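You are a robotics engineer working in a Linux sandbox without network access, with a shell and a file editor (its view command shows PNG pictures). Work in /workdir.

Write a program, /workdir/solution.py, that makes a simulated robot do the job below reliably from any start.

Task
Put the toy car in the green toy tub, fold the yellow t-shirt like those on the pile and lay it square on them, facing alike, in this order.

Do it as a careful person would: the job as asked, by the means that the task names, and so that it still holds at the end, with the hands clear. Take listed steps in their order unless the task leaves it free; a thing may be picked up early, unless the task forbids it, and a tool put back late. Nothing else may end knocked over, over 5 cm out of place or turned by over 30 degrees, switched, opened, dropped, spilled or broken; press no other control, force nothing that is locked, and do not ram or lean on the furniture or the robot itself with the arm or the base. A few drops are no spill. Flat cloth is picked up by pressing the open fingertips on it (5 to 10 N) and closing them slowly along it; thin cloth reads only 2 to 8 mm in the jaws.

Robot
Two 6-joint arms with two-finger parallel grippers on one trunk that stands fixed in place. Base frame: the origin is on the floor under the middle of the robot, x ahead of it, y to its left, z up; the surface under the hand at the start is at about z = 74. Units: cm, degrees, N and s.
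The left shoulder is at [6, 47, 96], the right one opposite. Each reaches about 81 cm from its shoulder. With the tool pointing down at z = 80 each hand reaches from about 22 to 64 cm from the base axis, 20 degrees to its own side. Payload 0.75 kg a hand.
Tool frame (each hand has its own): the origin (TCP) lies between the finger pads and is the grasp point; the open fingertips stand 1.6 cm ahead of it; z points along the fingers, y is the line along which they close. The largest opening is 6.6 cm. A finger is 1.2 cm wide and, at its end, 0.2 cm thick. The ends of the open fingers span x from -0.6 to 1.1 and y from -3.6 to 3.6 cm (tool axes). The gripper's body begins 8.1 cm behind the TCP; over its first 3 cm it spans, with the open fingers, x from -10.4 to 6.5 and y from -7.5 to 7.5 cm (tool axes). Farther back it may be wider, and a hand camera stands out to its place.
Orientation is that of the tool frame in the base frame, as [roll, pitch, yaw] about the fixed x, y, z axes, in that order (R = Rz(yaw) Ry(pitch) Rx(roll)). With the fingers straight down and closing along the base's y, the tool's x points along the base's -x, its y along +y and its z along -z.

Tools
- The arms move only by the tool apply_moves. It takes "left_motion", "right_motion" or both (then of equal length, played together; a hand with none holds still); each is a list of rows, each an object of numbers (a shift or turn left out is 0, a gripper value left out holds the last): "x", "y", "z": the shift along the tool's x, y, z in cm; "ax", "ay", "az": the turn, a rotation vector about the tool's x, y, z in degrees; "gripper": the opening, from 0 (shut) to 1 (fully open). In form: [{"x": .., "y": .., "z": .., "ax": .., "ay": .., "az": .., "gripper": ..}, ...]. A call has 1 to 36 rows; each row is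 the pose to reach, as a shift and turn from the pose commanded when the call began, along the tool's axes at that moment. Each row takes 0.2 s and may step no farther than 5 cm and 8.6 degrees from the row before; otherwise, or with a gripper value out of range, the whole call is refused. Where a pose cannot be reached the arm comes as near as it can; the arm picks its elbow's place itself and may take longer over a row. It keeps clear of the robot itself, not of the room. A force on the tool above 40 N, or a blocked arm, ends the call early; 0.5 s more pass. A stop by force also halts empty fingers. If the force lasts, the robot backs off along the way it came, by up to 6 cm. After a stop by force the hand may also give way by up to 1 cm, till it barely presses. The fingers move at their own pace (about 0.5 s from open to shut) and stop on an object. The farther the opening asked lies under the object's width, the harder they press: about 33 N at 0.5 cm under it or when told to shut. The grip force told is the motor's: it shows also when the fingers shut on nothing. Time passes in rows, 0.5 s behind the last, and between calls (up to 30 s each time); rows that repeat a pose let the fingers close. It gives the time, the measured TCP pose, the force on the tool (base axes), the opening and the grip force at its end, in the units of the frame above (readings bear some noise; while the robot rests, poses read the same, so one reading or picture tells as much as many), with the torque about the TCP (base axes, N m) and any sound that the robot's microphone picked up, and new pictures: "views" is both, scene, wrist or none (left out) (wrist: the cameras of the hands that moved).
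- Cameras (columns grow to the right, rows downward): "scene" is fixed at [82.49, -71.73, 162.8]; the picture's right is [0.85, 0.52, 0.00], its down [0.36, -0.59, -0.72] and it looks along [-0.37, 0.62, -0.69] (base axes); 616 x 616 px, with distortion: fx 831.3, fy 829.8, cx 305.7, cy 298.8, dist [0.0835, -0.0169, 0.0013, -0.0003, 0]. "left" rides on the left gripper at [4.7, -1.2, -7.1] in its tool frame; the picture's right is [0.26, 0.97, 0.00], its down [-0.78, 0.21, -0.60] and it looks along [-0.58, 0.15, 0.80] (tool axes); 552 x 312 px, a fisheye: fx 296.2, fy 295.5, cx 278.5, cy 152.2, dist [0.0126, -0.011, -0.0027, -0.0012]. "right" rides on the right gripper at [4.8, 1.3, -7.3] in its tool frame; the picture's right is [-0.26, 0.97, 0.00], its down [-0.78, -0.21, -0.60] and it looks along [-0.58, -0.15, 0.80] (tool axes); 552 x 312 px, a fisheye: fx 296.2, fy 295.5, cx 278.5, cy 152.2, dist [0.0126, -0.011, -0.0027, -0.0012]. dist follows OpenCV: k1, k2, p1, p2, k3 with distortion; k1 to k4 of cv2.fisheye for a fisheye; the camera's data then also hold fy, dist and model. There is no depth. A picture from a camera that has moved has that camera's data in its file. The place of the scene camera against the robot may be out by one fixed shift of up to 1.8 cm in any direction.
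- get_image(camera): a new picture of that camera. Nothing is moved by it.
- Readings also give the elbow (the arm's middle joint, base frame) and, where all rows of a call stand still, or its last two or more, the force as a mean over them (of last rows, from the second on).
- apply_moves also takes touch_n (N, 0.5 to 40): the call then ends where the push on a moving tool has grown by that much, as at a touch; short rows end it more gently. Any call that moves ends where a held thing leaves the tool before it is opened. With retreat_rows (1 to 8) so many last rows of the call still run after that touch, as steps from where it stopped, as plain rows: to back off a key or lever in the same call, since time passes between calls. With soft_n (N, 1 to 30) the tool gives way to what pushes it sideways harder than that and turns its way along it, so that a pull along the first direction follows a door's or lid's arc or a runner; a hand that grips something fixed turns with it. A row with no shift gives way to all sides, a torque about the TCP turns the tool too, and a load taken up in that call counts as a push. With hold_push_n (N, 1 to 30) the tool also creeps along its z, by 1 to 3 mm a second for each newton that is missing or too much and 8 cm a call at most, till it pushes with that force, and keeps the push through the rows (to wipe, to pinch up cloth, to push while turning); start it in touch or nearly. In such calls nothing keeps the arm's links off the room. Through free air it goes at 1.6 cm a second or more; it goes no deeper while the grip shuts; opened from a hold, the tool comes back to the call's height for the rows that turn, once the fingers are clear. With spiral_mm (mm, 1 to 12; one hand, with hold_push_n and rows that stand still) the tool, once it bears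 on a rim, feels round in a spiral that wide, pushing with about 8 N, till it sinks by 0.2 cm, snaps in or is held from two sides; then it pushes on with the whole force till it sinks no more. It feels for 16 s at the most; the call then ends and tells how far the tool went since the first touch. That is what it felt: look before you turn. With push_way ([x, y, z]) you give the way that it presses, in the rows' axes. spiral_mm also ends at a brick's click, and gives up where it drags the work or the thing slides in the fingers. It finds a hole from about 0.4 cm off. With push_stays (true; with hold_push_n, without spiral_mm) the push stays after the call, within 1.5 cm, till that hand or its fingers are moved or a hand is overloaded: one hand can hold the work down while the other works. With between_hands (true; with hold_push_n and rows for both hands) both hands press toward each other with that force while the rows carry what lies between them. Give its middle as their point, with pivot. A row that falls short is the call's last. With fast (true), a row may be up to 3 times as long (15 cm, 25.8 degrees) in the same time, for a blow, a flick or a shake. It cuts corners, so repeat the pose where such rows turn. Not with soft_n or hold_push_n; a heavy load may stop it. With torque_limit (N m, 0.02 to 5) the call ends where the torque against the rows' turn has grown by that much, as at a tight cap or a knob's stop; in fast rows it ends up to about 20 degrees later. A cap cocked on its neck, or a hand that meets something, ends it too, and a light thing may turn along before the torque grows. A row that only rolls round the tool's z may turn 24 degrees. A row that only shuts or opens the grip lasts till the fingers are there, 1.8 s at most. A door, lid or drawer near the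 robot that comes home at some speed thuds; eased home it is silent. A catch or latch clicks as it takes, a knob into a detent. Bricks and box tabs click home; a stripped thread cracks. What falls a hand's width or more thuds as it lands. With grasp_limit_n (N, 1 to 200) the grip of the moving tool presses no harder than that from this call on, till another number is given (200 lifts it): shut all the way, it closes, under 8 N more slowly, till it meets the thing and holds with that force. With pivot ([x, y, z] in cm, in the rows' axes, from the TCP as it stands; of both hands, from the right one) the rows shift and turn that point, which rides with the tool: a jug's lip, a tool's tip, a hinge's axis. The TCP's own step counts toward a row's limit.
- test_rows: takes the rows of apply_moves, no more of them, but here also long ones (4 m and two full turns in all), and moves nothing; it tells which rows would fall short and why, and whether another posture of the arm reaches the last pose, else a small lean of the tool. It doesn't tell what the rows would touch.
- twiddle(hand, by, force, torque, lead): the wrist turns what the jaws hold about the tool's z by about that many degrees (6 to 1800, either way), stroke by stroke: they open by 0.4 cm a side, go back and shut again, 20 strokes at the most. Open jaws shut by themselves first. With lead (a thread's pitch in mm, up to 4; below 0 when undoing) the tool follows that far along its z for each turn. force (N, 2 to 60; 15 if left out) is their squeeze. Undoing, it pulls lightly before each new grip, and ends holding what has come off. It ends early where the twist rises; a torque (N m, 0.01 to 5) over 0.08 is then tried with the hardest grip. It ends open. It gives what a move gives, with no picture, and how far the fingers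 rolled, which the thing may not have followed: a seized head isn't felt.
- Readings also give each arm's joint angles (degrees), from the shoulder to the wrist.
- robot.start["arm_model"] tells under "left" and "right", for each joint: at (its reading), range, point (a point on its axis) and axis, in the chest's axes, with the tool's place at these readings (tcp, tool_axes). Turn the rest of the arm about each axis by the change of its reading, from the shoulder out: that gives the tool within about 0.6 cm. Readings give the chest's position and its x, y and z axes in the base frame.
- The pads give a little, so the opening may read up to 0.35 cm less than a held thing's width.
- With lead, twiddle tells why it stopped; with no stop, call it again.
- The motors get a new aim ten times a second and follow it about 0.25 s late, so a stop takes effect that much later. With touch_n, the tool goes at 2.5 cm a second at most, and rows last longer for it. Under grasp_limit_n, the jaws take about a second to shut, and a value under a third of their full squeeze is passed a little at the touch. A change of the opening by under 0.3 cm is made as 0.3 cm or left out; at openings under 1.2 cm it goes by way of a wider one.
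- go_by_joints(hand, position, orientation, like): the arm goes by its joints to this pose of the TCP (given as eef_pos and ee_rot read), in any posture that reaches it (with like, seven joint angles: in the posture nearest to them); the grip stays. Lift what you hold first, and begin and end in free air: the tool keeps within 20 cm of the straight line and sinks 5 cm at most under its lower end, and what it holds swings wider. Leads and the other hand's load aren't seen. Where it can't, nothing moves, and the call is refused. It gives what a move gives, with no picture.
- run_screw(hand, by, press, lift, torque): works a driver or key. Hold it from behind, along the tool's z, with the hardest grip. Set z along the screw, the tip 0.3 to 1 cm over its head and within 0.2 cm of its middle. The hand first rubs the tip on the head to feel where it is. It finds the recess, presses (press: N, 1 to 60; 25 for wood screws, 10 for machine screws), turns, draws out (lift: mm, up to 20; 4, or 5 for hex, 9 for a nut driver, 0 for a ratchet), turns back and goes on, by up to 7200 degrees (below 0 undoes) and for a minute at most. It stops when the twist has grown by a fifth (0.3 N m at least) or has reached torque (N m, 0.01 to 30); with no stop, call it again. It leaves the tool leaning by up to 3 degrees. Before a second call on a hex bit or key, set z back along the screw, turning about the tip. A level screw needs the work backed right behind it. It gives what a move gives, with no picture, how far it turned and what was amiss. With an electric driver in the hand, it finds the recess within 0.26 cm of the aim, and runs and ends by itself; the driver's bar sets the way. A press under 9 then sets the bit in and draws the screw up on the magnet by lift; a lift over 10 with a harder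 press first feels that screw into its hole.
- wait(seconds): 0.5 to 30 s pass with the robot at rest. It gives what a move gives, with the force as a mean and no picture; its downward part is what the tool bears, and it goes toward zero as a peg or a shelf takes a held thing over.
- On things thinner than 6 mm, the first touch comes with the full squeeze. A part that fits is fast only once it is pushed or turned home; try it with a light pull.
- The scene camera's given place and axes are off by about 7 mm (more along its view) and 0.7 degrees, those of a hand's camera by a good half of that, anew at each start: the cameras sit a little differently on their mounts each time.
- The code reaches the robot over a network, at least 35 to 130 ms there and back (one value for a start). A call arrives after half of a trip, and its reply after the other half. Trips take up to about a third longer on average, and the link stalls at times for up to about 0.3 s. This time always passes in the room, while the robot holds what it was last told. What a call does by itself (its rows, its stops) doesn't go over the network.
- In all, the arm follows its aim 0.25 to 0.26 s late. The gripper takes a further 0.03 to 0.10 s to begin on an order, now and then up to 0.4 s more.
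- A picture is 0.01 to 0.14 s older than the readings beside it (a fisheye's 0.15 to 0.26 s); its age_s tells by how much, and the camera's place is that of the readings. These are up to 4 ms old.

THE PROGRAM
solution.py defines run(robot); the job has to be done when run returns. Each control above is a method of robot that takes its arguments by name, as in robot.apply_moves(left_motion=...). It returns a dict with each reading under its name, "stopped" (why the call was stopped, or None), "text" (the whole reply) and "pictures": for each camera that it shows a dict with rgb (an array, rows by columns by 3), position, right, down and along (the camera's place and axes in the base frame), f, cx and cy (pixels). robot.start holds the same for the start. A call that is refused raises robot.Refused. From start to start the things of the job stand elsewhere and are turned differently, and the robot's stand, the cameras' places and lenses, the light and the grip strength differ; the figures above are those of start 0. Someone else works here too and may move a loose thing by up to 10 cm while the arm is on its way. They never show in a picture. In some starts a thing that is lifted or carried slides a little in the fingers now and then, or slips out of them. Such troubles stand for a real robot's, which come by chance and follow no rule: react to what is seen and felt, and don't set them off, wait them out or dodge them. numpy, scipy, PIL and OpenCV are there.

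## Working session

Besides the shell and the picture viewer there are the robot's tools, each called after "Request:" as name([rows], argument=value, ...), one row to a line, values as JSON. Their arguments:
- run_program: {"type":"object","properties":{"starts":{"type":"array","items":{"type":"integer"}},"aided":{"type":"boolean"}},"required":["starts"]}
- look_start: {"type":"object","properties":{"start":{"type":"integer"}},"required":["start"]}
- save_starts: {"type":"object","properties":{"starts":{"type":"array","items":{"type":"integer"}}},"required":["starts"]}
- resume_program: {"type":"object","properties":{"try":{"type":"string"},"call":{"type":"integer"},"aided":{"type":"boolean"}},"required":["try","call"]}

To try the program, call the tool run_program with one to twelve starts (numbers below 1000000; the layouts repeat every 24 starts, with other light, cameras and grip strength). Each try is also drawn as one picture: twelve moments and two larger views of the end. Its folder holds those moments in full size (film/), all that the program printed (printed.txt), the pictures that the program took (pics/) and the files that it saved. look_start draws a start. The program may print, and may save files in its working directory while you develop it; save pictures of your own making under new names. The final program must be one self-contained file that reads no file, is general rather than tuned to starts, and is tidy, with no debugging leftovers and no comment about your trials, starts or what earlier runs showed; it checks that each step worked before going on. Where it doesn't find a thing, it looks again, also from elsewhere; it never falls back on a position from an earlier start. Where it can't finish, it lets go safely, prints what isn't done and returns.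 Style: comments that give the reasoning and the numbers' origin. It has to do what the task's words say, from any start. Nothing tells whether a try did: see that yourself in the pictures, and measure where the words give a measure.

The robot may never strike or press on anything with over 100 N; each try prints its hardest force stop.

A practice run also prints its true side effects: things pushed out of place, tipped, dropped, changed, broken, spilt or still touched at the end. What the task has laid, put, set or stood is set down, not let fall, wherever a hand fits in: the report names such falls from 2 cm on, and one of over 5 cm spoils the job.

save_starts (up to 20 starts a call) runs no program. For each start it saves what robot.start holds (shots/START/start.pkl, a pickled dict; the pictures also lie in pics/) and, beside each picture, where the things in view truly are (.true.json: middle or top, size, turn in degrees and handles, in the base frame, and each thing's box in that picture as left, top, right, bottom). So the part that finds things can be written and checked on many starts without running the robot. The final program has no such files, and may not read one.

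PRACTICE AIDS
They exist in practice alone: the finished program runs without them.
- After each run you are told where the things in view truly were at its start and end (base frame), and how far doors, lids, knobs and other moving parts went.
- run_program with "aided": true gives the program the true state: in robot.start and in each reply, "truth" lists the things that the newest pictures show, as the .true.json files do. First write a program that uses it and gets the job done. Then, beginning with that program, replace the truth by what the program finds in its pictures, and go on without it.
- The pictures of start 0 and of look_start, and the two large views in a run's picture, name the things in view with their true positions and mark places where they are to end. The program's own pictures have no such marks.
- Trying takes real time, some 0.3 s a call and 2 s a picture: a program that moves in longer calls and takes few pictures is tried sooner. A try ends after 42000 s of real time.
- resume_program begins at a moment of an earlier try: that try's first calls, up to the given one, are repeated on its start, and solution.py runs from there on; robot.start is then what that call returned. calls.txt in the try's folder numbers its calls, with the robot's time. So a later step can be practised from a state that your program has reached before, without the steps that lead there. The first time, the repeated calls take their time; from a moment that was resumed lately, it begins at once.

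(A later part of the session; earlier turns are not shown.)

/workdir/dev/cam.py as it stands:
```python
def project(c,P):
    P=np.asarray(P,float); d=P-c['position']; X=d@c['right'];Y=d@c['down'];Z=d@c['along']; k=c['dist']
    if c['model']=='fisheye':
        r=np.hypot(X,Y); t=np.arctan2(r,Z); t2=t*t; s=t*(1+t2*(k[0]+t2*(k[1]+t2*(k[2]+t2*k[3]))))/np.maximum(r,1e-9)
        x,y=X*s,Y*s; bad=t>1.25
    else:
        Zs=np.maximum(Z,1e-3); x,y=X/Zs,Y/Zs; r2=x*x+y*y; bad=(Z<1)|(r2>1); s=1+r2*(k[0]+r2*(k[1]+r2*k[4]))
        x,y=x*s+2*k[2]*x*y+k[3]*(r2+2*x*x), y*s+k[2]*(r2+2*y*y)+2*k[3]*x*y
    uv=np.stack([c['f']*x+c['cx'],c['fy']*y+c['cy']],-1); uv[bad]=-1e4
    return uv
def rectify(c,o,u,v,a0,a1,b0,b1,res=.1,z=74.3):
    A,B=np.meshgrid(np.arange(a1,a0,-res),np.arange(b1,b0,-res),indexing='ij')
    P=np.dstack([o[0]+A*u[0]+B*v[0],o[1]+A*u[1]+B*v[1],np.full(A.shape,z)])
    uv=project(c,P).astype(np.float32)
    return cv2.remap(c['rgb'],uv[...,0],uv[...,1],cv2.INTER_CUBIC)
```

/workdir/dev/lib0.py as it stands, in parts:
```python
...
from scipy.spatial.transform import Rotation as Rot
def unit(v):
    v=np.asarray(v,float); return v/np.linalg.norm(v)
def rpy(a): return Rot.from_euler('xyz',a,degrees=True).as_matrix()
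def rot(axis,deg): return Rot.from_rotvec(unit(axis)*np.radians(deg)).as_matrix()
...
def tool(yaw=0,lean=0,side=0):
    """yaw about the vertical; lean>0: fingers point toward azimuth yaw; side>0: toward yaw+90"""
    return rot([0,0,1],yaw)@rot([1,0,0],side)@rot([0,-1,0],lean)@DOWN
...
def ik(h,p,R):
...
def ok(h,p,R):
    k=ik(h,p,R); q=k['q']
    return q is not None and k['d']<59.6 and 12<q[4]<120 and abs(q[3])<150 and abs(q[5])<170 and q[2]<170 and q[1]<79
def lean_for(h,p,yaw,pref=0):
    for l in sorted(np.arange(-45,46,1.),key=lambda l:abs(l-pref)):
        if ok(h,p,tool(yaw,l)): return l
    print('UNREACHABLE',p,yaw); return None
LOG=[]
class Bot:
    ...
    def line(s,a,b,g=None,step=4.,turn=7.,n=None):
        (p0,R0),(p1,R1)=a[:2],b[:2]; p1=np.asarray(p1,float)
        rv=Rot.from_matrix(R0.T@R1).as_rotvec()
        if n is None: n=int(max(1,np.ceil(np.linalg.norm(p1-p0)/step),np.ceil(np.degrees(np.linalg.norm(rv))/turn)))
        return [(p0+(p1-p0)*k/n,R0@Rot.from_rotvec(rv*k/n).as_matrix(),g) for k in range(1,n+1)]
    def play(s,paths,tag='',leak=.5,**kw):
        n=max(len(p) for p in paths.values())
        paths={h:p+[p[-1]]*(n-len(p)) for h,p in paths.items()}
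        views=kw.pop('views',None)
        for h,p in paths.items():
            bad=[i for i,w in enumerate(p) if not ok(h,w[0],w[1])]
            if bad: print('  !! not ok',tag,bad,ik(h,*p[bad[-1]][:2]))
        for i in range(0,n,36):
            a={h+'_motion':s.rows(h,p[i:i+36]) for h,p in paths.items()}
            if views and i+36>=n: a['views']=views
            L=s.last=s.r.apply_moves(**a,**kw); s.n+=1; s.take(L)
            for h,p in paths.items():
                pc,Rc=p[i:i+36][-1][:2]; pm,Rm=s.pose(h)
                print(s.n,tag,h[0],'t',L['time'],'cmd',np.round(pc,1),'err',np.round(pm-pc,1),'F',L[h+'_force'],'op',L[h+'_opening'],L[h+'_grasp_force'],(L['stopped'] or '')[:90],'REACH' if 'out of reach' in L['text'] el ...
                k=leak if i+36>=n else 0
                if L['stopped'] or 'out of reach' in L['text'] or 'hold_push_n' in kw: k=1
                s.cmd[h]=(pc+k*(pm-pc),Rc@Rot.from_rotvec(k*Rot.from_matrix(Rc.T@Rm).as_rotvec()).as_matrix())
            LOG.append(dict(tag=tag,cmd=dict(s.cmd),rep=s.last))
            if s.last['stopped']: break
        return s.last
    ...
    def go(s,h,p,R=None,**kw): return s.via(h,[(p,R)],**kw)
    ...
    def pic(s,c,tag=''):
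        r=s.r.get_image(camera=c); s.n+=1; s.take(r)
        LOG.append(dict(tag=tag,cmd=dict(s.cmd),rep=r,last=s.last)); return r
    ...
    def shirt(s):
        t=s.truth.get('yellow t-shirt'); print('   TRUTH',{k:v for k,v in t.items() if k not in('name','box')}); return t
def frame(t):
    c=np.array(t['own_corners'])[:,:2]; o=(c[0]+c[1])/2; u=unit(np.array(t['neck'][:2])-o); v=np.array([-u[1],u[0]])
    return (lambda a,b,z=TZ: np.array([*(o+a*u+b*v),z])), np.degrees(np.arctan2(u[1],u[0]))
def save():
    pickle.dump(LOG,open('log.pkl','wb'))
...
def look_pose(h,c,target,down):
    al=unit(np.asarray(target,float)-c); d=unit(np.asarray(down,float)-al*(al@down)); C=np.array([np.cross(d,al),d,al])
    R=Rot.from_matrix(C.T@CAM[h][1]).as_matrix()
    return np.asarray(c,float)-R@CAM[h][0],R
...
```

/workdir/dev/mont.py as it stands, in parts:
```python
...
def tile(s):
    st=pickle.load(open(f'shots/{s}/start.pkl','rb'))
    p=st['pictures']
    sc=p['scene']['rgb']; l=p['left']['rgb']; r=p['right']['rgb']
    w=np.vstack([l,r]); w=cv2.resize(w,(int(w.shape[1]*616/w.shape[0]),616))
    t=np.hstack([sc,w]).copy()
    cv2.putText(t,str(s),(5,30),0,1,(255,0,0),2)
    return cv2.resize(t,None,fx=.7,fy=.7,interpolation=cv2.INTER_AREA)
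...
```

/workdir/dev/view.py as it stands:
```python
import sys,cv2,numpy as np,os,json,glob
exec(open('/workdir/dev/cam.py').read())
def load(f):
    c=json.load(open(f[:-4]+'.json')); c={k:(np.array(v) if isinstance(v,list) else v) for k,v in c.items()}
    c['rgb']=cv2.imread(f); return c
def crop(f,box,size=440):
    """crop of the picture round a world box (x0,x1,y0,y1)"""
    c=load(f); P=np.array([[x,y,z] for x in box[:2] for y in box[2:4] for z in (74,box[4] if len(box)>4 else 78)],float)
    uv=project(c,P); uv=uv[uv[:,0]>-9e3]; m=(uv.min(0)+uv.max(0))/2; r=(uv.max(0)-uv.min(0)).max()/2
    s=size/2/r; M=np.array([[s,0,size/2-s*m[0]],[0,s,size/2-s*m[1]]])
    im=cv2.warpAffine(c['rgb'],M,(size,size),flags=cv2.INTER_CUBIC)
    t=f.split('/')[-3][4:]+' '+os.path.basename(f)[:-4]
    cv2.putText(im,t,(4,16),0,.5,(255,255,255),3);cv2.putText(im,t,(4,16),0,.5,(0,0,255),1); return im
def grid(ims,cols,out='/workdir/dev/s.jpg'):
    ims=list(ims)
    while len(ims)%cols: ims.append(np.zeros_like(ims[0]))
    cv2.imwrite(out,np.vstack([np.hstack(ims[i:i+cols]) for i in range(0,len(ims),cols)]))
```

View /workdir/dev/s.jpg

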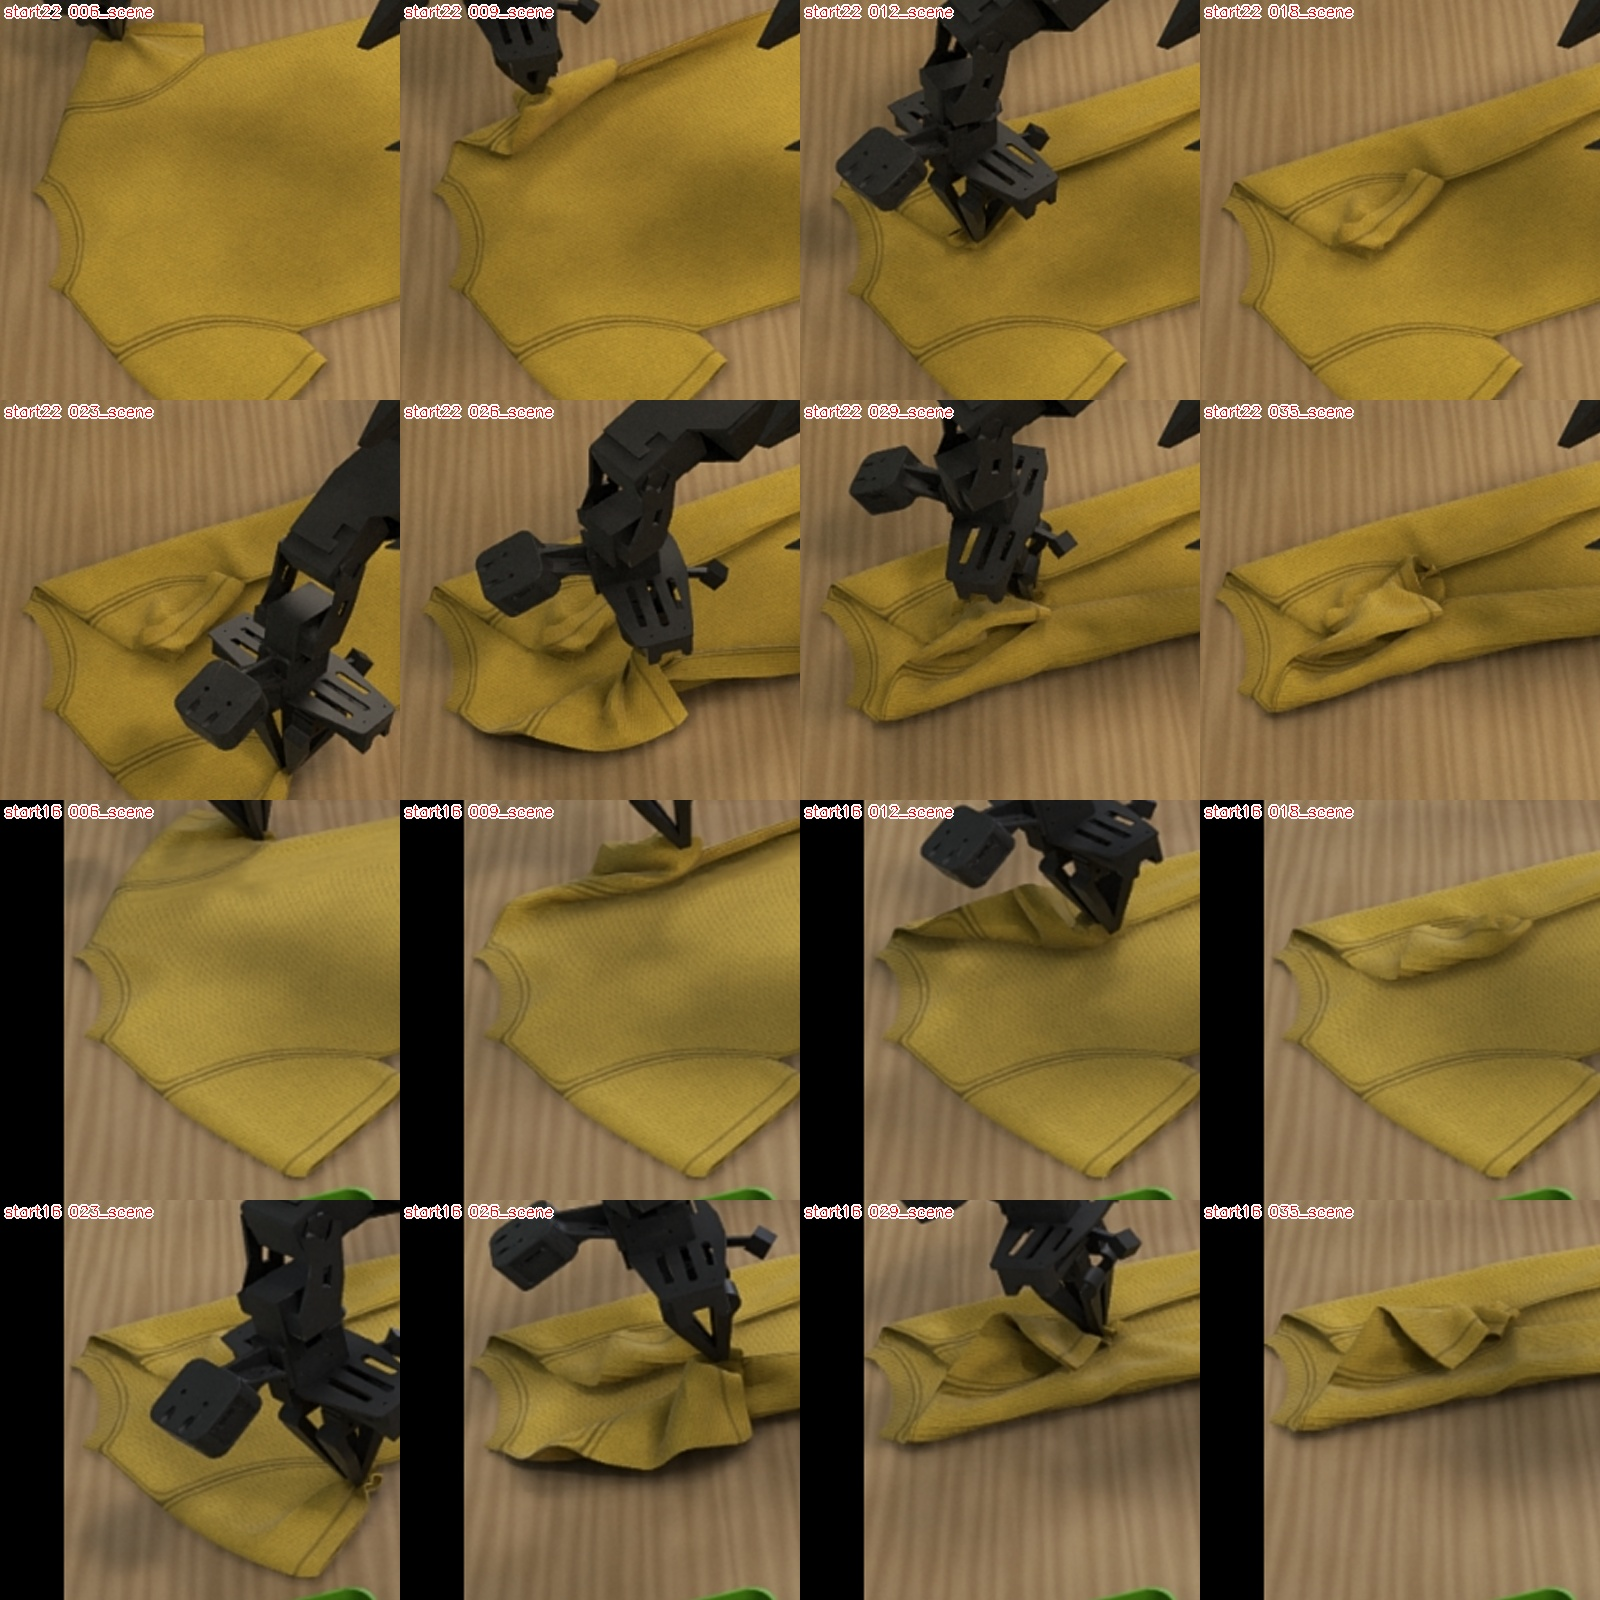

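```bash
cd /workdir
python3 - <<'E'
s=open('dev/lib0.py').read()
s=s.replace("def unit(v):","_F=open('log.txt','w')\ndef log(*a): print(*a,file=_F,flush=True)\ndef unit(v):",1)
s=s.replace("print('  !!","log('  !!").replace("print(s.n,","log(s.n,").replace("print('   TRUTH',{k:v for k,v in t.items() if k not in('name','box')})","log('   TRUTH',{k:v for k,v in t.items() if k not in('name','box','corners')})").replace("print('UNREACH","log('UNREACH")
open('dev/lib0.py','w').write(s)
E
cat > dev/e4.py <<'E'
def run(robot):
    b=Bot(robot); t=b.shirt(); S,yaw=frame(t); rng=np.random.default_rng(int(b.cmd['left'][0][0]*100))
    LOG.append(dict(tag='start',cmd=dict(b.cmd),rep=robot.start))
    def okd(h,p,R): return ok(h,p,R) and ik(h,p,R)['d']<58.5 and abs(ik(h,p,R)['q'][3])<70
    b.go('left',[25,30,100],tool(-30),leak=0)
    n=0
    while n<22:
        h='right'
        p=np.array([rng.uniform(28,68),rng.uniform(-60,-8),rng.choice([80,82,88,98,106])]); R=tool(rng.uniform(-50,60),rng.uniform(-25,40),rng.uniform(-15,15))
        if not all(okd(h,w[0],w[1]) for w in b.line(b.cmd[h],(p,R))) or (p[1]<-45 and p[2]<85): continue
        if min(w[0][2] for w in b.line(b.cmd[h],(p,R)))<85 and min(p[1],b.cmd[h][0][1])<-45: continue
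        b.go(h,p,R,leak=0,views='wrist',hold=2); n+=1
    b.go('right',[28,-55,100],tool(0),leak=0)
    n=0
    while n<14:
        h='left'
        p=np.array([rng.uniform(28,60),rng.uniform(-10,25),rng.choice([86,90,98,106])]); R=tool(rng.uniform(-130,20),rng.uniform(-20,40),rng.uniform(-15,15))
        if not all(okd(h,w[0],w[1]) for w in b.line(b.cmd[h],(p,R))): continue
        b.go(h,p,R,leak=0,views='wrist',hold=2); n+=1
    b.pic('scene')
    save()
E
cat dev/lib0.py dev/e4.py > solution.py
```

```text
(no output)
```

Request:
run_program(starts=[22,3,10,5], aided=true)

```text
start 22: the program ran to its end; ended at 104 s after 39 calls; force stops 0; side effects: none; picture: runs/007_start22/film.png
truly, at the start (base frame, cm): toy car middle [35.0, 0.7, 76.2], turned -21.0 degrees; toy tub top [57.2, 11.8, 74.4], turned -91.0 degrees; yellow t-shirt middle [53.1, -23.9, 74.2], its own corners (two of the hem, then the upper outer ends) [[32.2, -43.3, 74.2], [28.1, -10.2, 74.2], [61.4, 2.5, 74.3], [67.6, -47.6, 74.3]], the middle of its top edge [73.2, -21.5, 74.2], 100% lying open; green toy tub middle [57.2, 11.8, 76.2], turned -91.0 degrees; folded blue t-shirt middle [49.7, -69.2, 77.1], turned -77.0 degrees
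truly, at the end (base frame, cm): toy car middle [35.0, 0.7, 76.2], turned -21.0 degrees; toy tub top [57.2, 11.8, 74.4], turned -91.0 degrees; yellow t-shirt middle [53.1, -23.9, 74.2], its own corners (two of the hem, then the upper outer ends) [[32.2, -43.3, 74.2], [28.1, -10.2, 74.2], [61.4, 2.5, 74.3], [67.6, -47.6, 74.3]], the middle of its top edge [73.2, -21.5, 74.2], 100% lying open; green toy tub middle [57.2, 11.8, 76.2], turned -91.0 degrees; folded blue t-shirt middle [49.7, -69.2, 77.1], turned -77.0 degrees; folded red t-shirt middle [50.7, -67.9, 75.0], turned -79.0 degrees

start 3: the program ran to its end; ended at 103 s after 39 calls; force stops 0; side effects: none; picture: runs/007_start3/film.png
truly, at the start (base frame, cm): toy car middle [22.9, -3.1, 76.2], turned -28.0 degrees; toy tub top [43.2, 8.4, 74.4], turned -88.0 degrees; yellow t-shirt middle [48.1, -23.9, 74.2], its own corners (two of the hem, then the upper outer ends) [[27.2, -43.3, 74.2], [23.1, -10.2, 74.2], [56.4, 2.5, 74.3], [62.6, -47.6, 74.3]], the middle of its top edge [68.2, -21.5, 74.2], 100% lying open; green toy tub middle [43.2, 8.4, 76.2], turned -88.0 degrees; folded blue t-shirt middle [44.7, -66.3, 77.1], turned -72.0 degrees; folded red t-shirt middle [45.7, -65.2, 75.0], turned -75.0 degrees
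truly, at the end (base frame, cm): toy car middle [22.9, -3.1, 76.2], turned -28.0 degrees; toy tub top [43.2, 8.4, 74.4], turned -88.0 degrees; yellow t-shirt middle [48.1, -23.9, 74.2], its own corners (two of the hem, then the upper outer ends) [[27.2, -43.3, 74.2], [23.1, -10.2, 74.2], [56.4, 2.5, 74.3], [62.6, -47.6, 74.3]], the middle of its top edge [68.2, -21.5, 74.2], 100% lying open; green toy tub middle [43.2, 8.4, 76.2], turned -88.0 degrees; folded blue t-shirt middle [44.7, -66.3, 77.1], turned -72.0 degrees; folded red t-shirt middle [45.7, -65.2, 75.0], turned -75.0 degrees; white washing basket middle [80.5, 21.0, 77.5], turned -86.0 degrees

start 10: the program ran to its end; ended at 94 s after 39 calls; force stops 0; side effects: none; picture: runs/007_start10/film.png
truly, at the start (base frame, cm): toy car middle [38.5, 15.0, 76.2], turned -146.0 degrees; toy tub top [54.1, 12.2, 74.4], turned -96.0 degrees; yellow t-shirt middle [59.9, -24.9, 74.2], its own corners (two of the hem, then the upper outer ends) [[38.7, -44.0, 74.2], [35.1, -10.9, 74.2], [68.6, 1.4, 74.3], [74.1, -48.8, 74.3]], the middle of its top edge [80.1, -22.7, 74.2], 100% lying open; green toy tub middle [54.1, 12.2, 76.2], turned -96.0 degrees
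truly, at the end (base frame, cm): toy car middle [38.5, 15.0, 76.2], turned -146.0 degrees; toy tub top [54.1, 12.2, 74.4], turned -96.0 degrees; yellow t-shirt middle [59.9, -24.9, 74.2], its own corners (two of the hem, then the upper outer ends) [[38.7, -44.0, 74.2], [35.1, -10.9, 74.2], [68.6, 1.4, 74.3], [74.1, -48.8, 74.3]], the middle of its top edge [80.1, -22.7, 74.2], 100% lying open; green toy tub middle [54.1, 12.2, 76.2], turned -96.0 degrees; folded blue t-shirt middle [46.7, -67.0, 77.1], turned -95.0 degrees; folded red t-shirt middle [47.7, -67.2, 75.0], turned -98.0 degrees

start 5: the program ran to its end; ended at 101 s after 39 calls; force stops 0; side effects: none; picture: runs/007_start5/film.png
truly, at the start (base frame, cm): toy car middle [46.3, 12.7, 76.2], turned -65.0 degrees; toy tub top [64.2, 23.7, 74.4], turned -94.0 degrees; yellow t-shirt middle [58.1, -18.9, 74.2], its own corners (two of the hem, then the upper outer ends) [[37.2, -38.3, 74.2], [33.1, -5.2, 74.2], [66.4, 7.5, 74.3], [72.6, -42.6, 74.3]], the middle of its top edge [78.2, -16.5, 74.2], 100% lying open; green toy tub middle [64.2, 23.7, 76.2], turned -94.0 degrees
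truly, at the end (base frame, cm): toy car middle [46.3, 12.7, 76.2], turned -65.0 degrees; toy tub top [64.2, 23.7, 74.4], turned -94.0 degrees; yellow t-shirt middle [58.1, -18.9, 74.2], its own corners (two of the hem, then the upper outer ends) [[37.2, -38.3, 74.2], [33.1, -5.2, 74.2], [66.4, 7.5, 74.3], [72.6, -42.6, 74.3]], the middle of its top edge [78.2, -16.5, 74.2], 100% lying open; folded blue t-shirt middle [50.6, -63.3, 77.1], turned -72.0 degrees; folded red t-shirt middle [51.5, -62.2, 75.0], turned -75.0 degrees; green toy tub middle [64.2, 23.7, 76.2], turned -94.0 degrees
```

```bash
cd /workdir; cat > dev/kin.py <<'E'
import os
os.chdir('/tmp'); exec(open('/workdir/dev/lib0.py').read()); os.chdir('/workdir')
exec(open('/workdir/dev/cam.py').read())
np.set_printoptions(precision=2,suppress=True,linewidth=170)
def chain(model,q):
    """axes, points, tcp, R at joint readings q (7)"""
    R=np.eye(3); t=np.array([0,0,96.]); ax=[];pt=[]
    for i in (0,1,3,4,5,6):
        a=R@np.array(model['axis'][i]); p=R@np.array(model['point'][i])+t; ax.append(a); pt.append(p)
        Q=rot(a,q[i]-model['at'][i]); R=Q@R; t=Q@(t-p)+p
    return np.array(ax),np.array(pt),R@np.array(model['tcp'])+t,R@np.array(model['tool_axes']).T
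def jac(model,q):
    ax,pt,p,R=chain(model,q); return np.vstack([np.cross(ax,p-pt).T,ax.T]),p,R
E
python3 - <<'E'
exec(open('dev/kin.py').read())
for s in (22,3,10,5):
  L=pickle.load(open(f'runs/007_start{s}/log.pkl','rb')); M=L[0]['rep']['arm_model']
  for h in ('right','left'):
    X=[];Y=[];Js=[];E=[]
    for l in L[1:]:
        r=l['rep']
        if h not in r.get('pictures',{}) or h+'_mean force' not in r: continue
        J,p,R=jac(M[h],r[h+'_joint angles']); pm=np.array(r[h+'_eef_pos']); Rm=rpy(r[h+'_ee_rot']); pc,Rc=l['cmd'][h]
        # in tool axes, so that the start offset is a constant
        e=np.r_[pc-pm,Rot.from_matrix(Rc@Rm.T).as_rotvec()]
        dq=np.linalg.solve(J,e); tau=J.T@np.r_[np.array(r[h+'_force'])/100,r[h+'_moment']]
        X.append(tau);Y.append(np.degrees(dq));E.append(e);Js.append(J)
        if 0: print(p-pm)
    X=np.array(X);Y=np.array(Y);E=np.array(E)
    k=(X*Y).sum(0)/(X*X).sum(0)
    print(s,h,'k',k,'corr',np.array([np.corrcoef(X[:,i],Y[:,i])[0,1] for i in range(6)]),'tau sd',X.std(0),'dq sd',Y.std(0),'dq mean',Y.mean(0))
    res=np.array([e-J@np.radians(k*x) for e,J,x in zip(E,Js,X)])
    print('    pos err sd',E[:,:3].std(0),E[:,:3].mean(0),'res',res[:,:3].std(0),res[:,:3].mean(0), np.degrees(res[:,3:].std(0)))
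E
```

```text
22 right k [-0.1  -0.18 -0.1  -0.18 -0.12 -4.51] corr [-0.29 -0.26 -0.54 -0.08 -0.44 -0.86] tau sd [0.52 1.02 2.65 0.21 1.78 0.08] dq sd [0.16 0.56 0.55 0.39 0.39 0.44] dq mean [-0.08 -0.18 -0.03 -0.06 -0.17  0.07]
    pos err sd [0.21 0.17 0.4 ] [ 0.05 -0.08  0.18] res [0.16 0.15 0.42] [-0.02 -0.09  0.01] [0.43 0.54 0.26]
22 left k [-0.22 -0.1  -0.11  0.23 -0.08 -4.36] corr [-0.65 -0.36 -0.59 -0.21 -0.69 -0.88] tau sd [0.56 1.07 2.4  0.24 1.79 0.09] dq sd [0.2  0.49 0.35 0.31 0.25 0.39] dq mean [-0.01  0.1  -0.26 -0.33 -0.02  0.23]
    pos err sd [0.21 0.17 0.46] [0.12 0.06 0.05] res [0.14 0.16 0.49] [ 0.03  0.08 -0.1 ] [0.42 0.48 0.17]
3 right k [-0.14  0.09 -0.12 -0.22 -0.02 -1.01] corr [-0.25  0.1  -0.37 -0.09 -0.1  -0.2 ] tau sd [0.88 0.74 2.35 0.29 1.6  0.09] dq sd [0.42 0.6  0.84 0.66 0.49 0.42] dq mean [ 0.11  0.07 -0.23 -0.05 -0.02  0.12]
    pos err sd [0.31 0.28 0.3 ] [0.   0.03 0.1 ] res [0.26 0.24 0.36] [-0.08 -0.04  0.03] [0.48 0.48 0.3 ]
3 left k [-0.05 -0.1  -0.15  0.5  -0.01 -2.77] corr [-0.12 -0.46 -0.5   0.03  0.14 -0.53] tau sd [0.85 1.18 2.37 0.26 1.67 0.12] dq sd [0.29 0.61 0.68 0.58 0.45 0.56] dq mean [ 0.05  0.16 -0.27 -0.57 -0.12  0.23]
    pos err sd [0.23 0.23 0.51] [ 0.11 -0.    0.06] res [0.22 0.23 0.49] [ 0.06  0.06 -0.17] [0.56 0.41 0.19]
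10 right k [-0.12 -0.16 -0.18 -0.39  0.   -3.28] corr [-0.16 -0.3  -0.7  -0.07  0.01 -0.86] tau sd [0.54 0.87 2.68 0.23 1.76 0.11] dq sd [0.35 0.59 0.65 0.33 0.36 0.42] dq mean [-0.04  0.01 -0.27 -0.39  0.01  0.2 ]
    pos err sd [0.24 0.29 0.42] [ 0.1  -0.12  0.16] res [0.11 0.28 0.48] [ 0.03 -0.13 -0.  ] [0.51 0.59 0.28]
10 left k [-0.2  -0.06 -0.12 -0.2  -0.02 -1.32] corr [-0.54 -0.18 -0.52 -0.2  -0.11 -0.32] tau sd [0.77 0.95 2.62 0.27 1.72 0.06] dq sd [0.28 0.57 0.6  0.3  0.31 0.29] dq mean [-0.12  0.2  -0.16 -0.04 -0.02  0.04]
    pos err sd [0.22 0.25 0.34] [ 0.07  0.06 -0.07] res [0.18 0.16 0.4 ] [ 0.04  0.1  -0.16] [0.44 0.31 0.32]
5 right k [-0.31 -0.1  -0.17 -0.8   0.09 -1.19] corr [-0.26 -0.16 -0.77 -0.36  0.31 -0.32] tau sd [0.39 0.76 2.4  0.34 1.31 0.11] dq sd [0.37 0.46 0.49 0.51 0.31 0.51] dq mean [ 0.15  0.08 -0.25 -0.86  0.09  0.43]
    pos err sd [0.27 0.25 0.3 ] [ 0.04 -0.14  0.06] res [0.17 0.25 0.32] [ 0.05 -0.16  0.02] [0.3  0.42 0.28]
5 left k [-0.09 -0.3  -0.05 -0.32 -0.03 -4.04] corr [-0.27 -0.31 -0.61 -0.29  0.17 -0.74] tau sd [0.71 1.02 2.57 0.27 1.78 0.09] dq sd [0.24 0.62 0.51 0.3  0.26 0.42] dq mean [ 0.03 -0.37  0.25  0.33 -0.21 -0.26]
    pos err sd [0.21 0.16 0.5 ] [-0.12 -0.04  0.22] res [0.19 0.12 0.41] [-0.14 -0.01 -0.04] [0.46 0.43 0.25]
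```

```bash
cd /workdir
cat >> dev/cam.py <<'E'
def rays(c,uv):
    uv=np.asarray(uv,np.float64).reshape(-1,1,2); K=np.array([[c['f'],0,c['cx']],[0,c['fy'],c['cy']],[0,0,1.]]); k=np.asarray(c['dist'],float)
    if c['model']=='fisheye':
        x=(uv[:,0]-[c['cx'],c['cy']])/[c['f'],c['fy']]; td=np.maximum(np.hypot(*x.T),1e-9); t=td.copy()
        for _ in range(6): t2=t*t; t=td/(1+t2*(k[0]+t2*(k[1]+t2*(k[2]+t2*k[3]))))
        d=np.c_[x*(np.sin(t)/td)[:,None],np.cos(t)]
    else:
        x=cv2.undistortPoints(uv,K,k)[:,0]; d=np.c_[x,np.ones(len(x))]; d/=np.linalg.norm(d,axis=1)[:,None]
    return d@np.array([c['right'],c['down'],c['along']])
E
cat > dev/fit0.py <<'E'
exec(open('/workdir/dev/kin.py').read())
import json
from scipy.optimize import least_squares
from scipy import ndimage as ndi
HALF=np.array([(0,16.65),(26.3,16.65),(24.8,20.3),(34,25.9),(41.3,14),(44.3,7),(45.2,5.5),(44.1,3.5),(43.7,0)])
def poly(H): return np.vstack([H,H[-2::-1]*[1,-1]])
def sdist(P,Q):
    A=P;B=np.roll(P,-1,0);D=B-A
    t=np.clip(((Q[:,None]-A)*D).sum(2)/(D*D).sum(1),0,1); V=Q[:,None]-A-t[...,None]*D; d=np.linalg.norm(V,axis=2); i=d.argmin(1); j=np.arange(len(Q))
    return d[j,i]*np.sign(V[j,i,1]*D[i,0]-V[j,i,0]*D[i,1])
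def edges(c):
    im=cv2.GaussianBlur(c['rgb'].astype(np.float32),(0,0),.8)+3; R,G,B=im.transpose(2,0,1)
    y=np.log(G/B); warm=(R>G*1.05)&(R<G*1.7)&(R>50)
    v=y[warm&(y>.2)]; lo,hi=.5,1.3
    for _ in range(8):
        th=(lo+hi)/2
        if (v>th).sum()<50 or (v<th).sum()<50: break
        lo,hi=np.median(v[v<th]),np.median(v[v>th])
    m=cv2.morphologyEx(((y>th)&warm).astype(np.uint8),cv2.MORPH_OPEN,np.ones((3,3)))
    bad=cv2.dilate((~(warm&(y>.2))).astype(np.uint8),np.ones((7,7))); bad[:3]=bad[-3:]=1; bad[:,:3]=bad[:,-3:]=1
    cs=[k[:,0] for k in cv2.findContours(m,cv2.RETR_EXTERNAL,cv2.CHAIN_APPROX_NONE)[0] if cv2.contourArea(k)>300]
    if not cs: return np.zeros((0,2)),(lo,hi)
    p=np.vstack(cs); p=p[bad[p[:,1],p[:,0]]==0]
    gy,gx=np.gradient(y); g=np.c_[gx[p[:,1],p[:,0]],gy[p[:,1],p[:,0]]]; n=np.linalg.norm(g,axis=1)+1e-6
    s=np.clip((th-y[p[:,1],p[:,0]])/n,-1.5,1.5)
    return p+g/n[:,None]*s[:,None],(lo,hi)
def fitcam(c,t,sp=.5,sr=4,H=HALF):
    S,yaw=frame(t); o=S(0,0); u=S(1,0)-o; v=S(0,1)-o
    e,_=edges(c); e=e[::3]
    if len(e)<40: return None
    d=rays(c,e); P=poly(H)
    def ab(x):
        dd=Rot.from_rotvec(np.radians(x[3:])).apply(d); p=c['position']+x[:3]; k=(74.25-p[2])/dd[:,2]; Q=p+dd*k[:,None]-o
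        return np.c_[Q@u,Q@v],k
    def res(x):
        q,k=ab(x); return np.r_[sdist(P,q)/(k/c['f']*2.5),x[:3]/sp,x[3:]/sr]
    x=np.zeros(6)
    for fs in (10,3,1): r=least_squares(res,x,loss='cauchy',f_scale=fs); x=r.x
    cov=np.linalg.inv(r.jac.T@r.jac)
    return x,np.sqrt(np.diag(cov)),np.median(abs(r.fun[:-6]))*2.5,ab(x)[0]
def truth(s,name):
    for c in ('scene','left','right'):
        for t in json.load(open(f'/workdir/shots/{s}/pics/000_{c}.true.json'))['things']:
            if t['name']==name: return t
E
python3 - <<'E'
exec(open('dev/fit0.py').read())
X=[];im=np.full((1000,1200,3),255,np.uint8)
for s in range(28):
    st=pickle.load(open(f'shots/{s}/start.pkl','rb')); t=truth(s,'yellow t-shirt')
    r=fitcam(st['pictures']['scene'],t,1.5,.5)
    X.append(r[0]); 
    for a,b in r[3]: cv2.circle(im,(int(600-b*20),int(950-a*20)),1,(255,0,0),-1)
    if s<8: print(s,r[0],r[1],round(r[2],2),np.round(edges(st['pictures']['scene'])[1],2))
X=np.array(X); print(X.mean(0),X.std(0))
P=poly(HALF); cv2.polylines(im,[np.c_[600-P[:,1]*20,950-P[:,0]*20].astype(np.int32)],True,(0,0,255),1)
cv2.imwrite('dev/s.jpg',im)
E
```

```text
0 [ 0.89  1.88 -0.61 -0.18  0.87 -0.26] [0.69 0.46 0.42 0.24 0.36 0.21] 0.59 [0.39 0.99]
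1 [ 1.17  4.4   3.78 -3.24  0.62  0.48] [0.71 0.59 0.49 0.52 0.39 0.34] 0.42 [0.38 0.93]
2 [ 1.87 -0.27  0.4   0.35  0.31 -0.26] [0.52 0.25 0.6  0.29 0.34 0.15] 0.59 [0.4  1.03]
3 [ 1.4  -0.14  0.32  0.82  0.37 -0.03] [0.37 0.13 0.26 0.11 0.18 0.16] 0.67 [0.43 0.93]
4 [ 1.83 -0.94 -0.12  0.35  0.35  0.43] [0.65 0.55 0.66 0.32 0.34 0.15] 0.59 [0.34 0.99]
5 [ 5.5   6.95 -0.03 -3.87  2.55  1.1 ] [1.03 1.14 0.28 0.71 0.68 0.32] 0.26 [0.44 1.09]
6 [-1.09  0.54  1.38 -0.32  0.4   0.12] [0.65 0.41 0.8  0.27 0.29 0.29] 0.67 [0.33 0.81]
7 [-1.8  -0.22 -0.13 -0.25  0.06 -0.61] [0.37 0.25 0.49 0.26 0.27 0.16] 0.68 [0.41 1.04]
[ 0.85  0.77 -0.16 -0.6   0.29  0.23] [1.95 2.3  1.53 1.38 1.11 0.54]
```

View /workdir/dev/s.jpg

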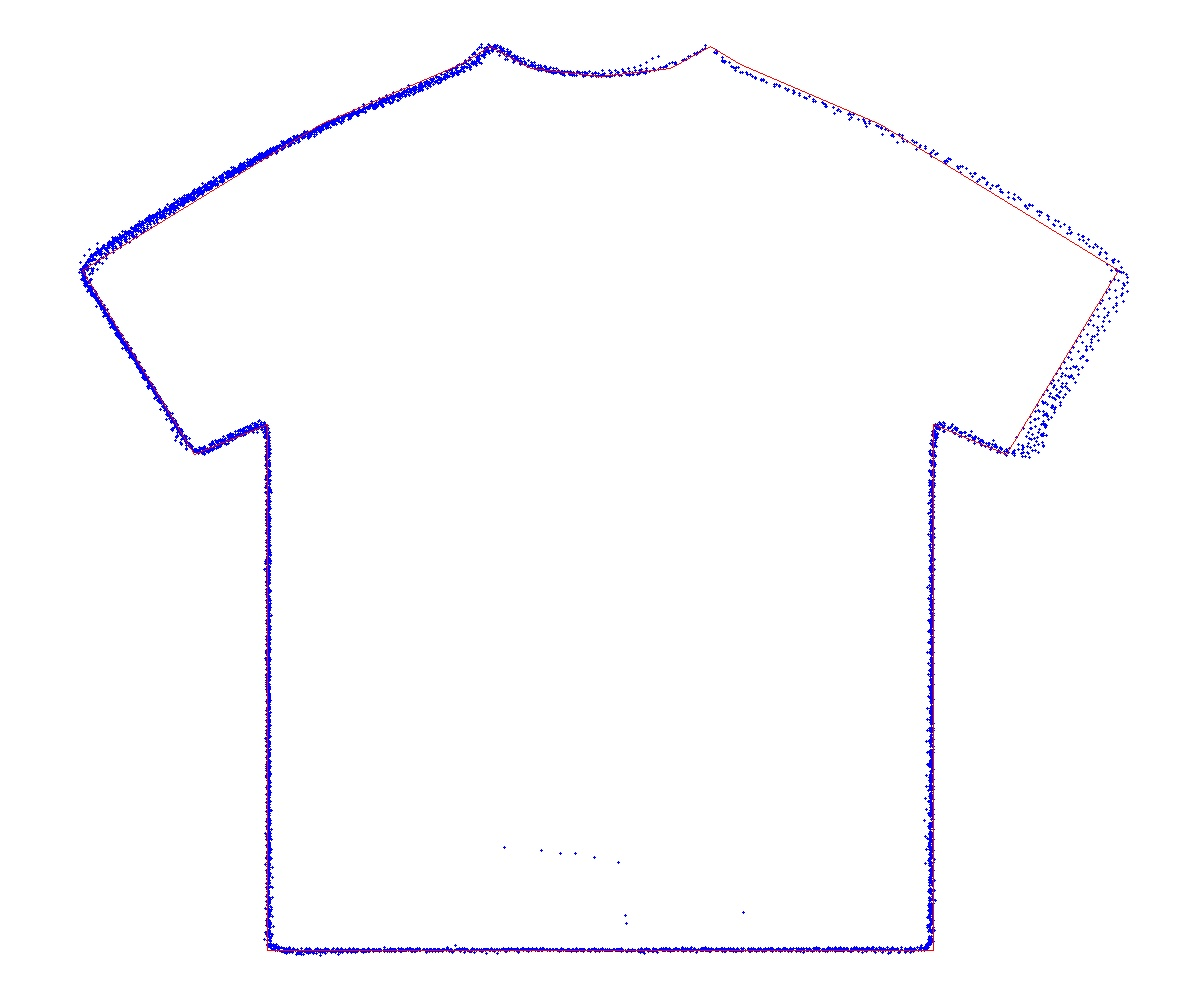

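```bash
cd /workdir; python3 - <<'E'
exec(open('dev/fit0.py').read())
H=np.array([(0,16.65),(26.3,16.7),(24.8,20.4),(34.2,26.2),(41.0,14),(44.1,6.8),(45.2,5.5),(44.1,3.3),(43.75,0)])
data=[]
for s in (22,3,10,5):
    L=pickle.load(open(f'runs/007_start{s}/log.pkl','rb')); t=truth(s,'yellow t-shirt')
    for l in L:
        for h,c in l['rep'].get('pictures',{}).items():
            if h!='scene' and c['position'][2]>92: data.append((s,h,c,t,l['rep']))
for it in range(3):
    Q=[];out=[]
    for s,h,c,t,r in data:
        f=fitcam(c,t,.5,4,H)
        if f is None or f[1][3:].max()>.9 or f[2]>1: continue
        Q.append(f[3]); out.append((s,h,c,r,f))
    Q=np.vstack(Q)
    def res(x): return np.r_[sdist(poly(np.r_[x[:-1],0].reshape(-1,2)),Q[::2]),(x-H.ravel())*.3]
    H=least_squares(res,H.ravel(),loss='cauchy',f_scale=.2).x.reshape(-1,2); H[-1,1]=0
print(H.tolist().__repr__()[:0],np.round(H,2).tolist())
for s,h,c,r,f in out:
    R=rpy(r[h+'_ee_rot']); x=f[0]
    # error of the TCP implied by the camera fit
    d=np.array(r[h+'_eef_pos'])-c['position']; tcp=x[:3]+Rot.from_rotvec(np.radians(x[3:])).apply(d)-d
    if s in(22,10): print(s,h[0],np.round(r[h+'_joint angles']).astype(int)[[0,1,3,4,5,6]],'dp',x[:3],'rot tool',R.T@x[3:],'base',x[3:],'tcp',tcp,'sd',f[1][3:].max().round(1),round(f[2],2))
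pickle.dump([(s,h,{k:v for k,v in r.items() if k!='pictures'},c['position'],f[:3]) for s,h,c,r,f in out],open('dev/camfits.pkl','wb'))
E
```

```text
 [[-0.0, 16.62], [26.41, 16.61], [24.9, 20.49], [34.29, 26.37], [39.84, 16.73], [44.41, 5.64], [45.05, 5.43], [43.78, 2.88], [43.52, 0.0]]
22 r [22  5 94  0 83 22] dp [-0.38  0.11  0.23] rot tool [-0.82 -2.18 -0.83] base [ 0.84 -2.17  0.83] tcp [-0.08  0.29  0.39] sd 0.3 0.26
22 l [ 62  25  56   0 100  61] dp [-0.02  0.05 -0.05] rot tool [-3.01  3.4  -2.93] base [3.06 3.33 2.96] tcp [-0.55  0.67 -0.22] sd 0.7 0.15
22 r [  6  -1  97  20  61 -57] dp [-0.09  0.09  0.31] rot tool [ 2.06 -1.09 -0.97] base [-0.43 -2.48 -0.02] tcp [0.08 0.06 0.53] sd 0.5 0.31
22 r [ 0 -4 96  0 72  7] dp [-0.19 -0.25  0.24] rot tool [-0.26 -2.13 -0.78] base [-0.22 -2.14  0.78] tcp [ 0.04 -0.19  0.48] sd 0.7 0.23
22 r [-11  32  83  33  52 -50] dp [-0.81 -0.33  0.15] rot tool [ 2.2  -2.17 -1.46] base [-1.51 -3.06 -0.23] tcp [-0.58 -0.47  0.46] sd 0.6 0.43
22 r [ 33  29  72 -15  42  45] dp [0.01 0.03 0.01] rot tool [-1.61 -1.22 -0.81] base [ 0.79 -1.55  1.3 ] tcp [0.11 0.25 0.23] sd 0.8 0.29
22 r [ 30  19  69  12 115  45] dp [-0.49  0.19  0.25] rot tool [-1.43 -1.44 -1.21] base [ 1.5  -1.7   0.67] tcp [-0.21  0.43  0.22] sd 0.3 0.18
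22 r [ 19 -20 136  -4  23  19] dp [-0.23 -0.06  0.31] rot tool [-0.84 -2.33 -0.67] base [ 0.47 -2.43  0.65] tcp [-0.12  0.06  0.67] sd 0.5 0.31
22 r [ 36  25  75 -15  60  18] dp [-0.12  0.4   0.34] rot tool [-0.65 -1.78 -0.58] base [ 0.93 -1.42  1.03] tcp [-0.03  0.6   0.54] sd 0.6 0.3
22 r [ 53   6  85  -6 101  83] dp [-0.84  0.15  0.56] rot tool [-2.62  0.08 -0.94] base [ 2.36 -1.02  1.08] tcp [-0.64  0.48  0.41] sd 0.3 0.18
22 r [ 13 -10 103  -6  74 -36] dp [-0.52  0.04  0.6 ] rot tool [ 1.62 -1.82 -0.76] base [ 0.13 -2.38  0.91] tcp [-0.32  0.14  0.85] sd 0.3 0.25
22 r [33 20 99  3 66  1] dp [-0.54  0.56  0.21] rot tool [ 0.36 -2.44 -0.72] base [ 1.01 -2.28  0.62] tcp [-0.26  0.74  0.4 ] sd 0.2 0.85
22 l [61 34 70  2 82 58] dp [ 0.7   1.82 -0.72] rot tool [ 0.95  3.6  -3.02] base [-0.49  3.37  3.37] tcp [ 0.14  1.99 -0.97] sd 0.6 0.23
22 l [ 23  27  62  38  82 -97] dp [ 0.32  0.63 -0.72] rot tool [ 3.2  -3.15 -3.82] base [-1.08  5.78  0.42] tcp [ 0.14  0.57 -0.39] sd 0.4 0.61
22 l [52 18 98  0 60 10] dp [ 0.58  0.22 -0.39] rot tool [ 1.63  4.18 -4.91] base [1.38 4.46 4.73] tcp [ 0.21  0.77 -0.8 ] sd 0.7 0.32
22 l [55  6 83 -4 90  1] dp [ 0.24  0.81 -0.05] rot tool [ 2.77  4.   -3.48] base [1.39 4.47 3.72] tcp [-0.17  1.25 -0.43] sd 0.4 0.32
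22 l [ 49  41  46  18  73 -78] dp [ 1.75  1.25 -0.53] rot tool [ 5.   -2.13 -3.84] base [1.13 6.48 1.03] tcp [ 1.39  1.3  -0.45] sd 0.3 0.39
10 r [26 26 61 -9 64  3] dp [-0.02 -0.03  0.02] rot tool [0.82 2.82 1.56] base [-0.97  2.38 -2.12] tcp [-0.15 -0.39 -0.32] sd 0.6 0.19
10 r [-20  20  80   6  87 -55] dp [-0.01  0.43  0.86] rot tool [-1.82  2.75  1.99] base [-0.17  3.55 -1.5 ] tcp [-0.4   0.31  0.6 ] sd 0.2 0.17
10 r [ -7 -12 106 -12 102 -36] dp [-0.16  0.04  0.17] rot tool [-0.95  2.26  2.27] base [-0.97  2.   -2.49] tcp [-0.48 -0.21  0.1 ] sd 0.7 0.23
10 r [ -1 -10 103  10  95 -28] dp [-0.01  0.19  1.19] rot tool [-0.23  3.62  2.04] base [-1.68  3.61 -1.2 ] tcp [-0.44 -0.12  0.89] sd 0.5 0.4
10 l [ 48  17  84   3  65 -18] dp [-0.15 -0.04 -0.09] rot tool [-1.38  1.14 -2.77] base [ 1.22 -0.13  3.06] tcp [ 0.13  0.31 -0.19] sd 0.2 0.36
10 l [ 34  20  69  12  59 -20] dp [-0.31 -0.16 -0.12] rot tool [-1.07  0.93 -2.74] base [0.36 1.09 2.87] tcp [-0.11  0.16 -0.27] sd 0.4 0.28
10 l [ 65  -7 104 -24  62  60] dp [ 0.13 -0.59  0.  ] rot tool [-1.97 -0.95 -2.78] base [ 0.1  -0.74  3.46] tcp [ 0.22 -0.11  0.1 ] sd 0.4 0.33
10 l [ 55  40  68   3  67 -24] dp [-0.08  0.22  0.13] rot tool [-1.26  1.58 -2.67] base [ 1.75 -0.66  2.78] tcp [0.25 0.55 0.  ] sd 0.3 0.2
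10 l [ 63  49  49 -31  67  72] dp [ 0.23 -0.46 -0.32] rot tool [-1.68 -1.61 -2.62] base [-0.05 -1.51  3.16] tcp [ 0.25 -0.02 -0.11] sd 0.4 0.57
```

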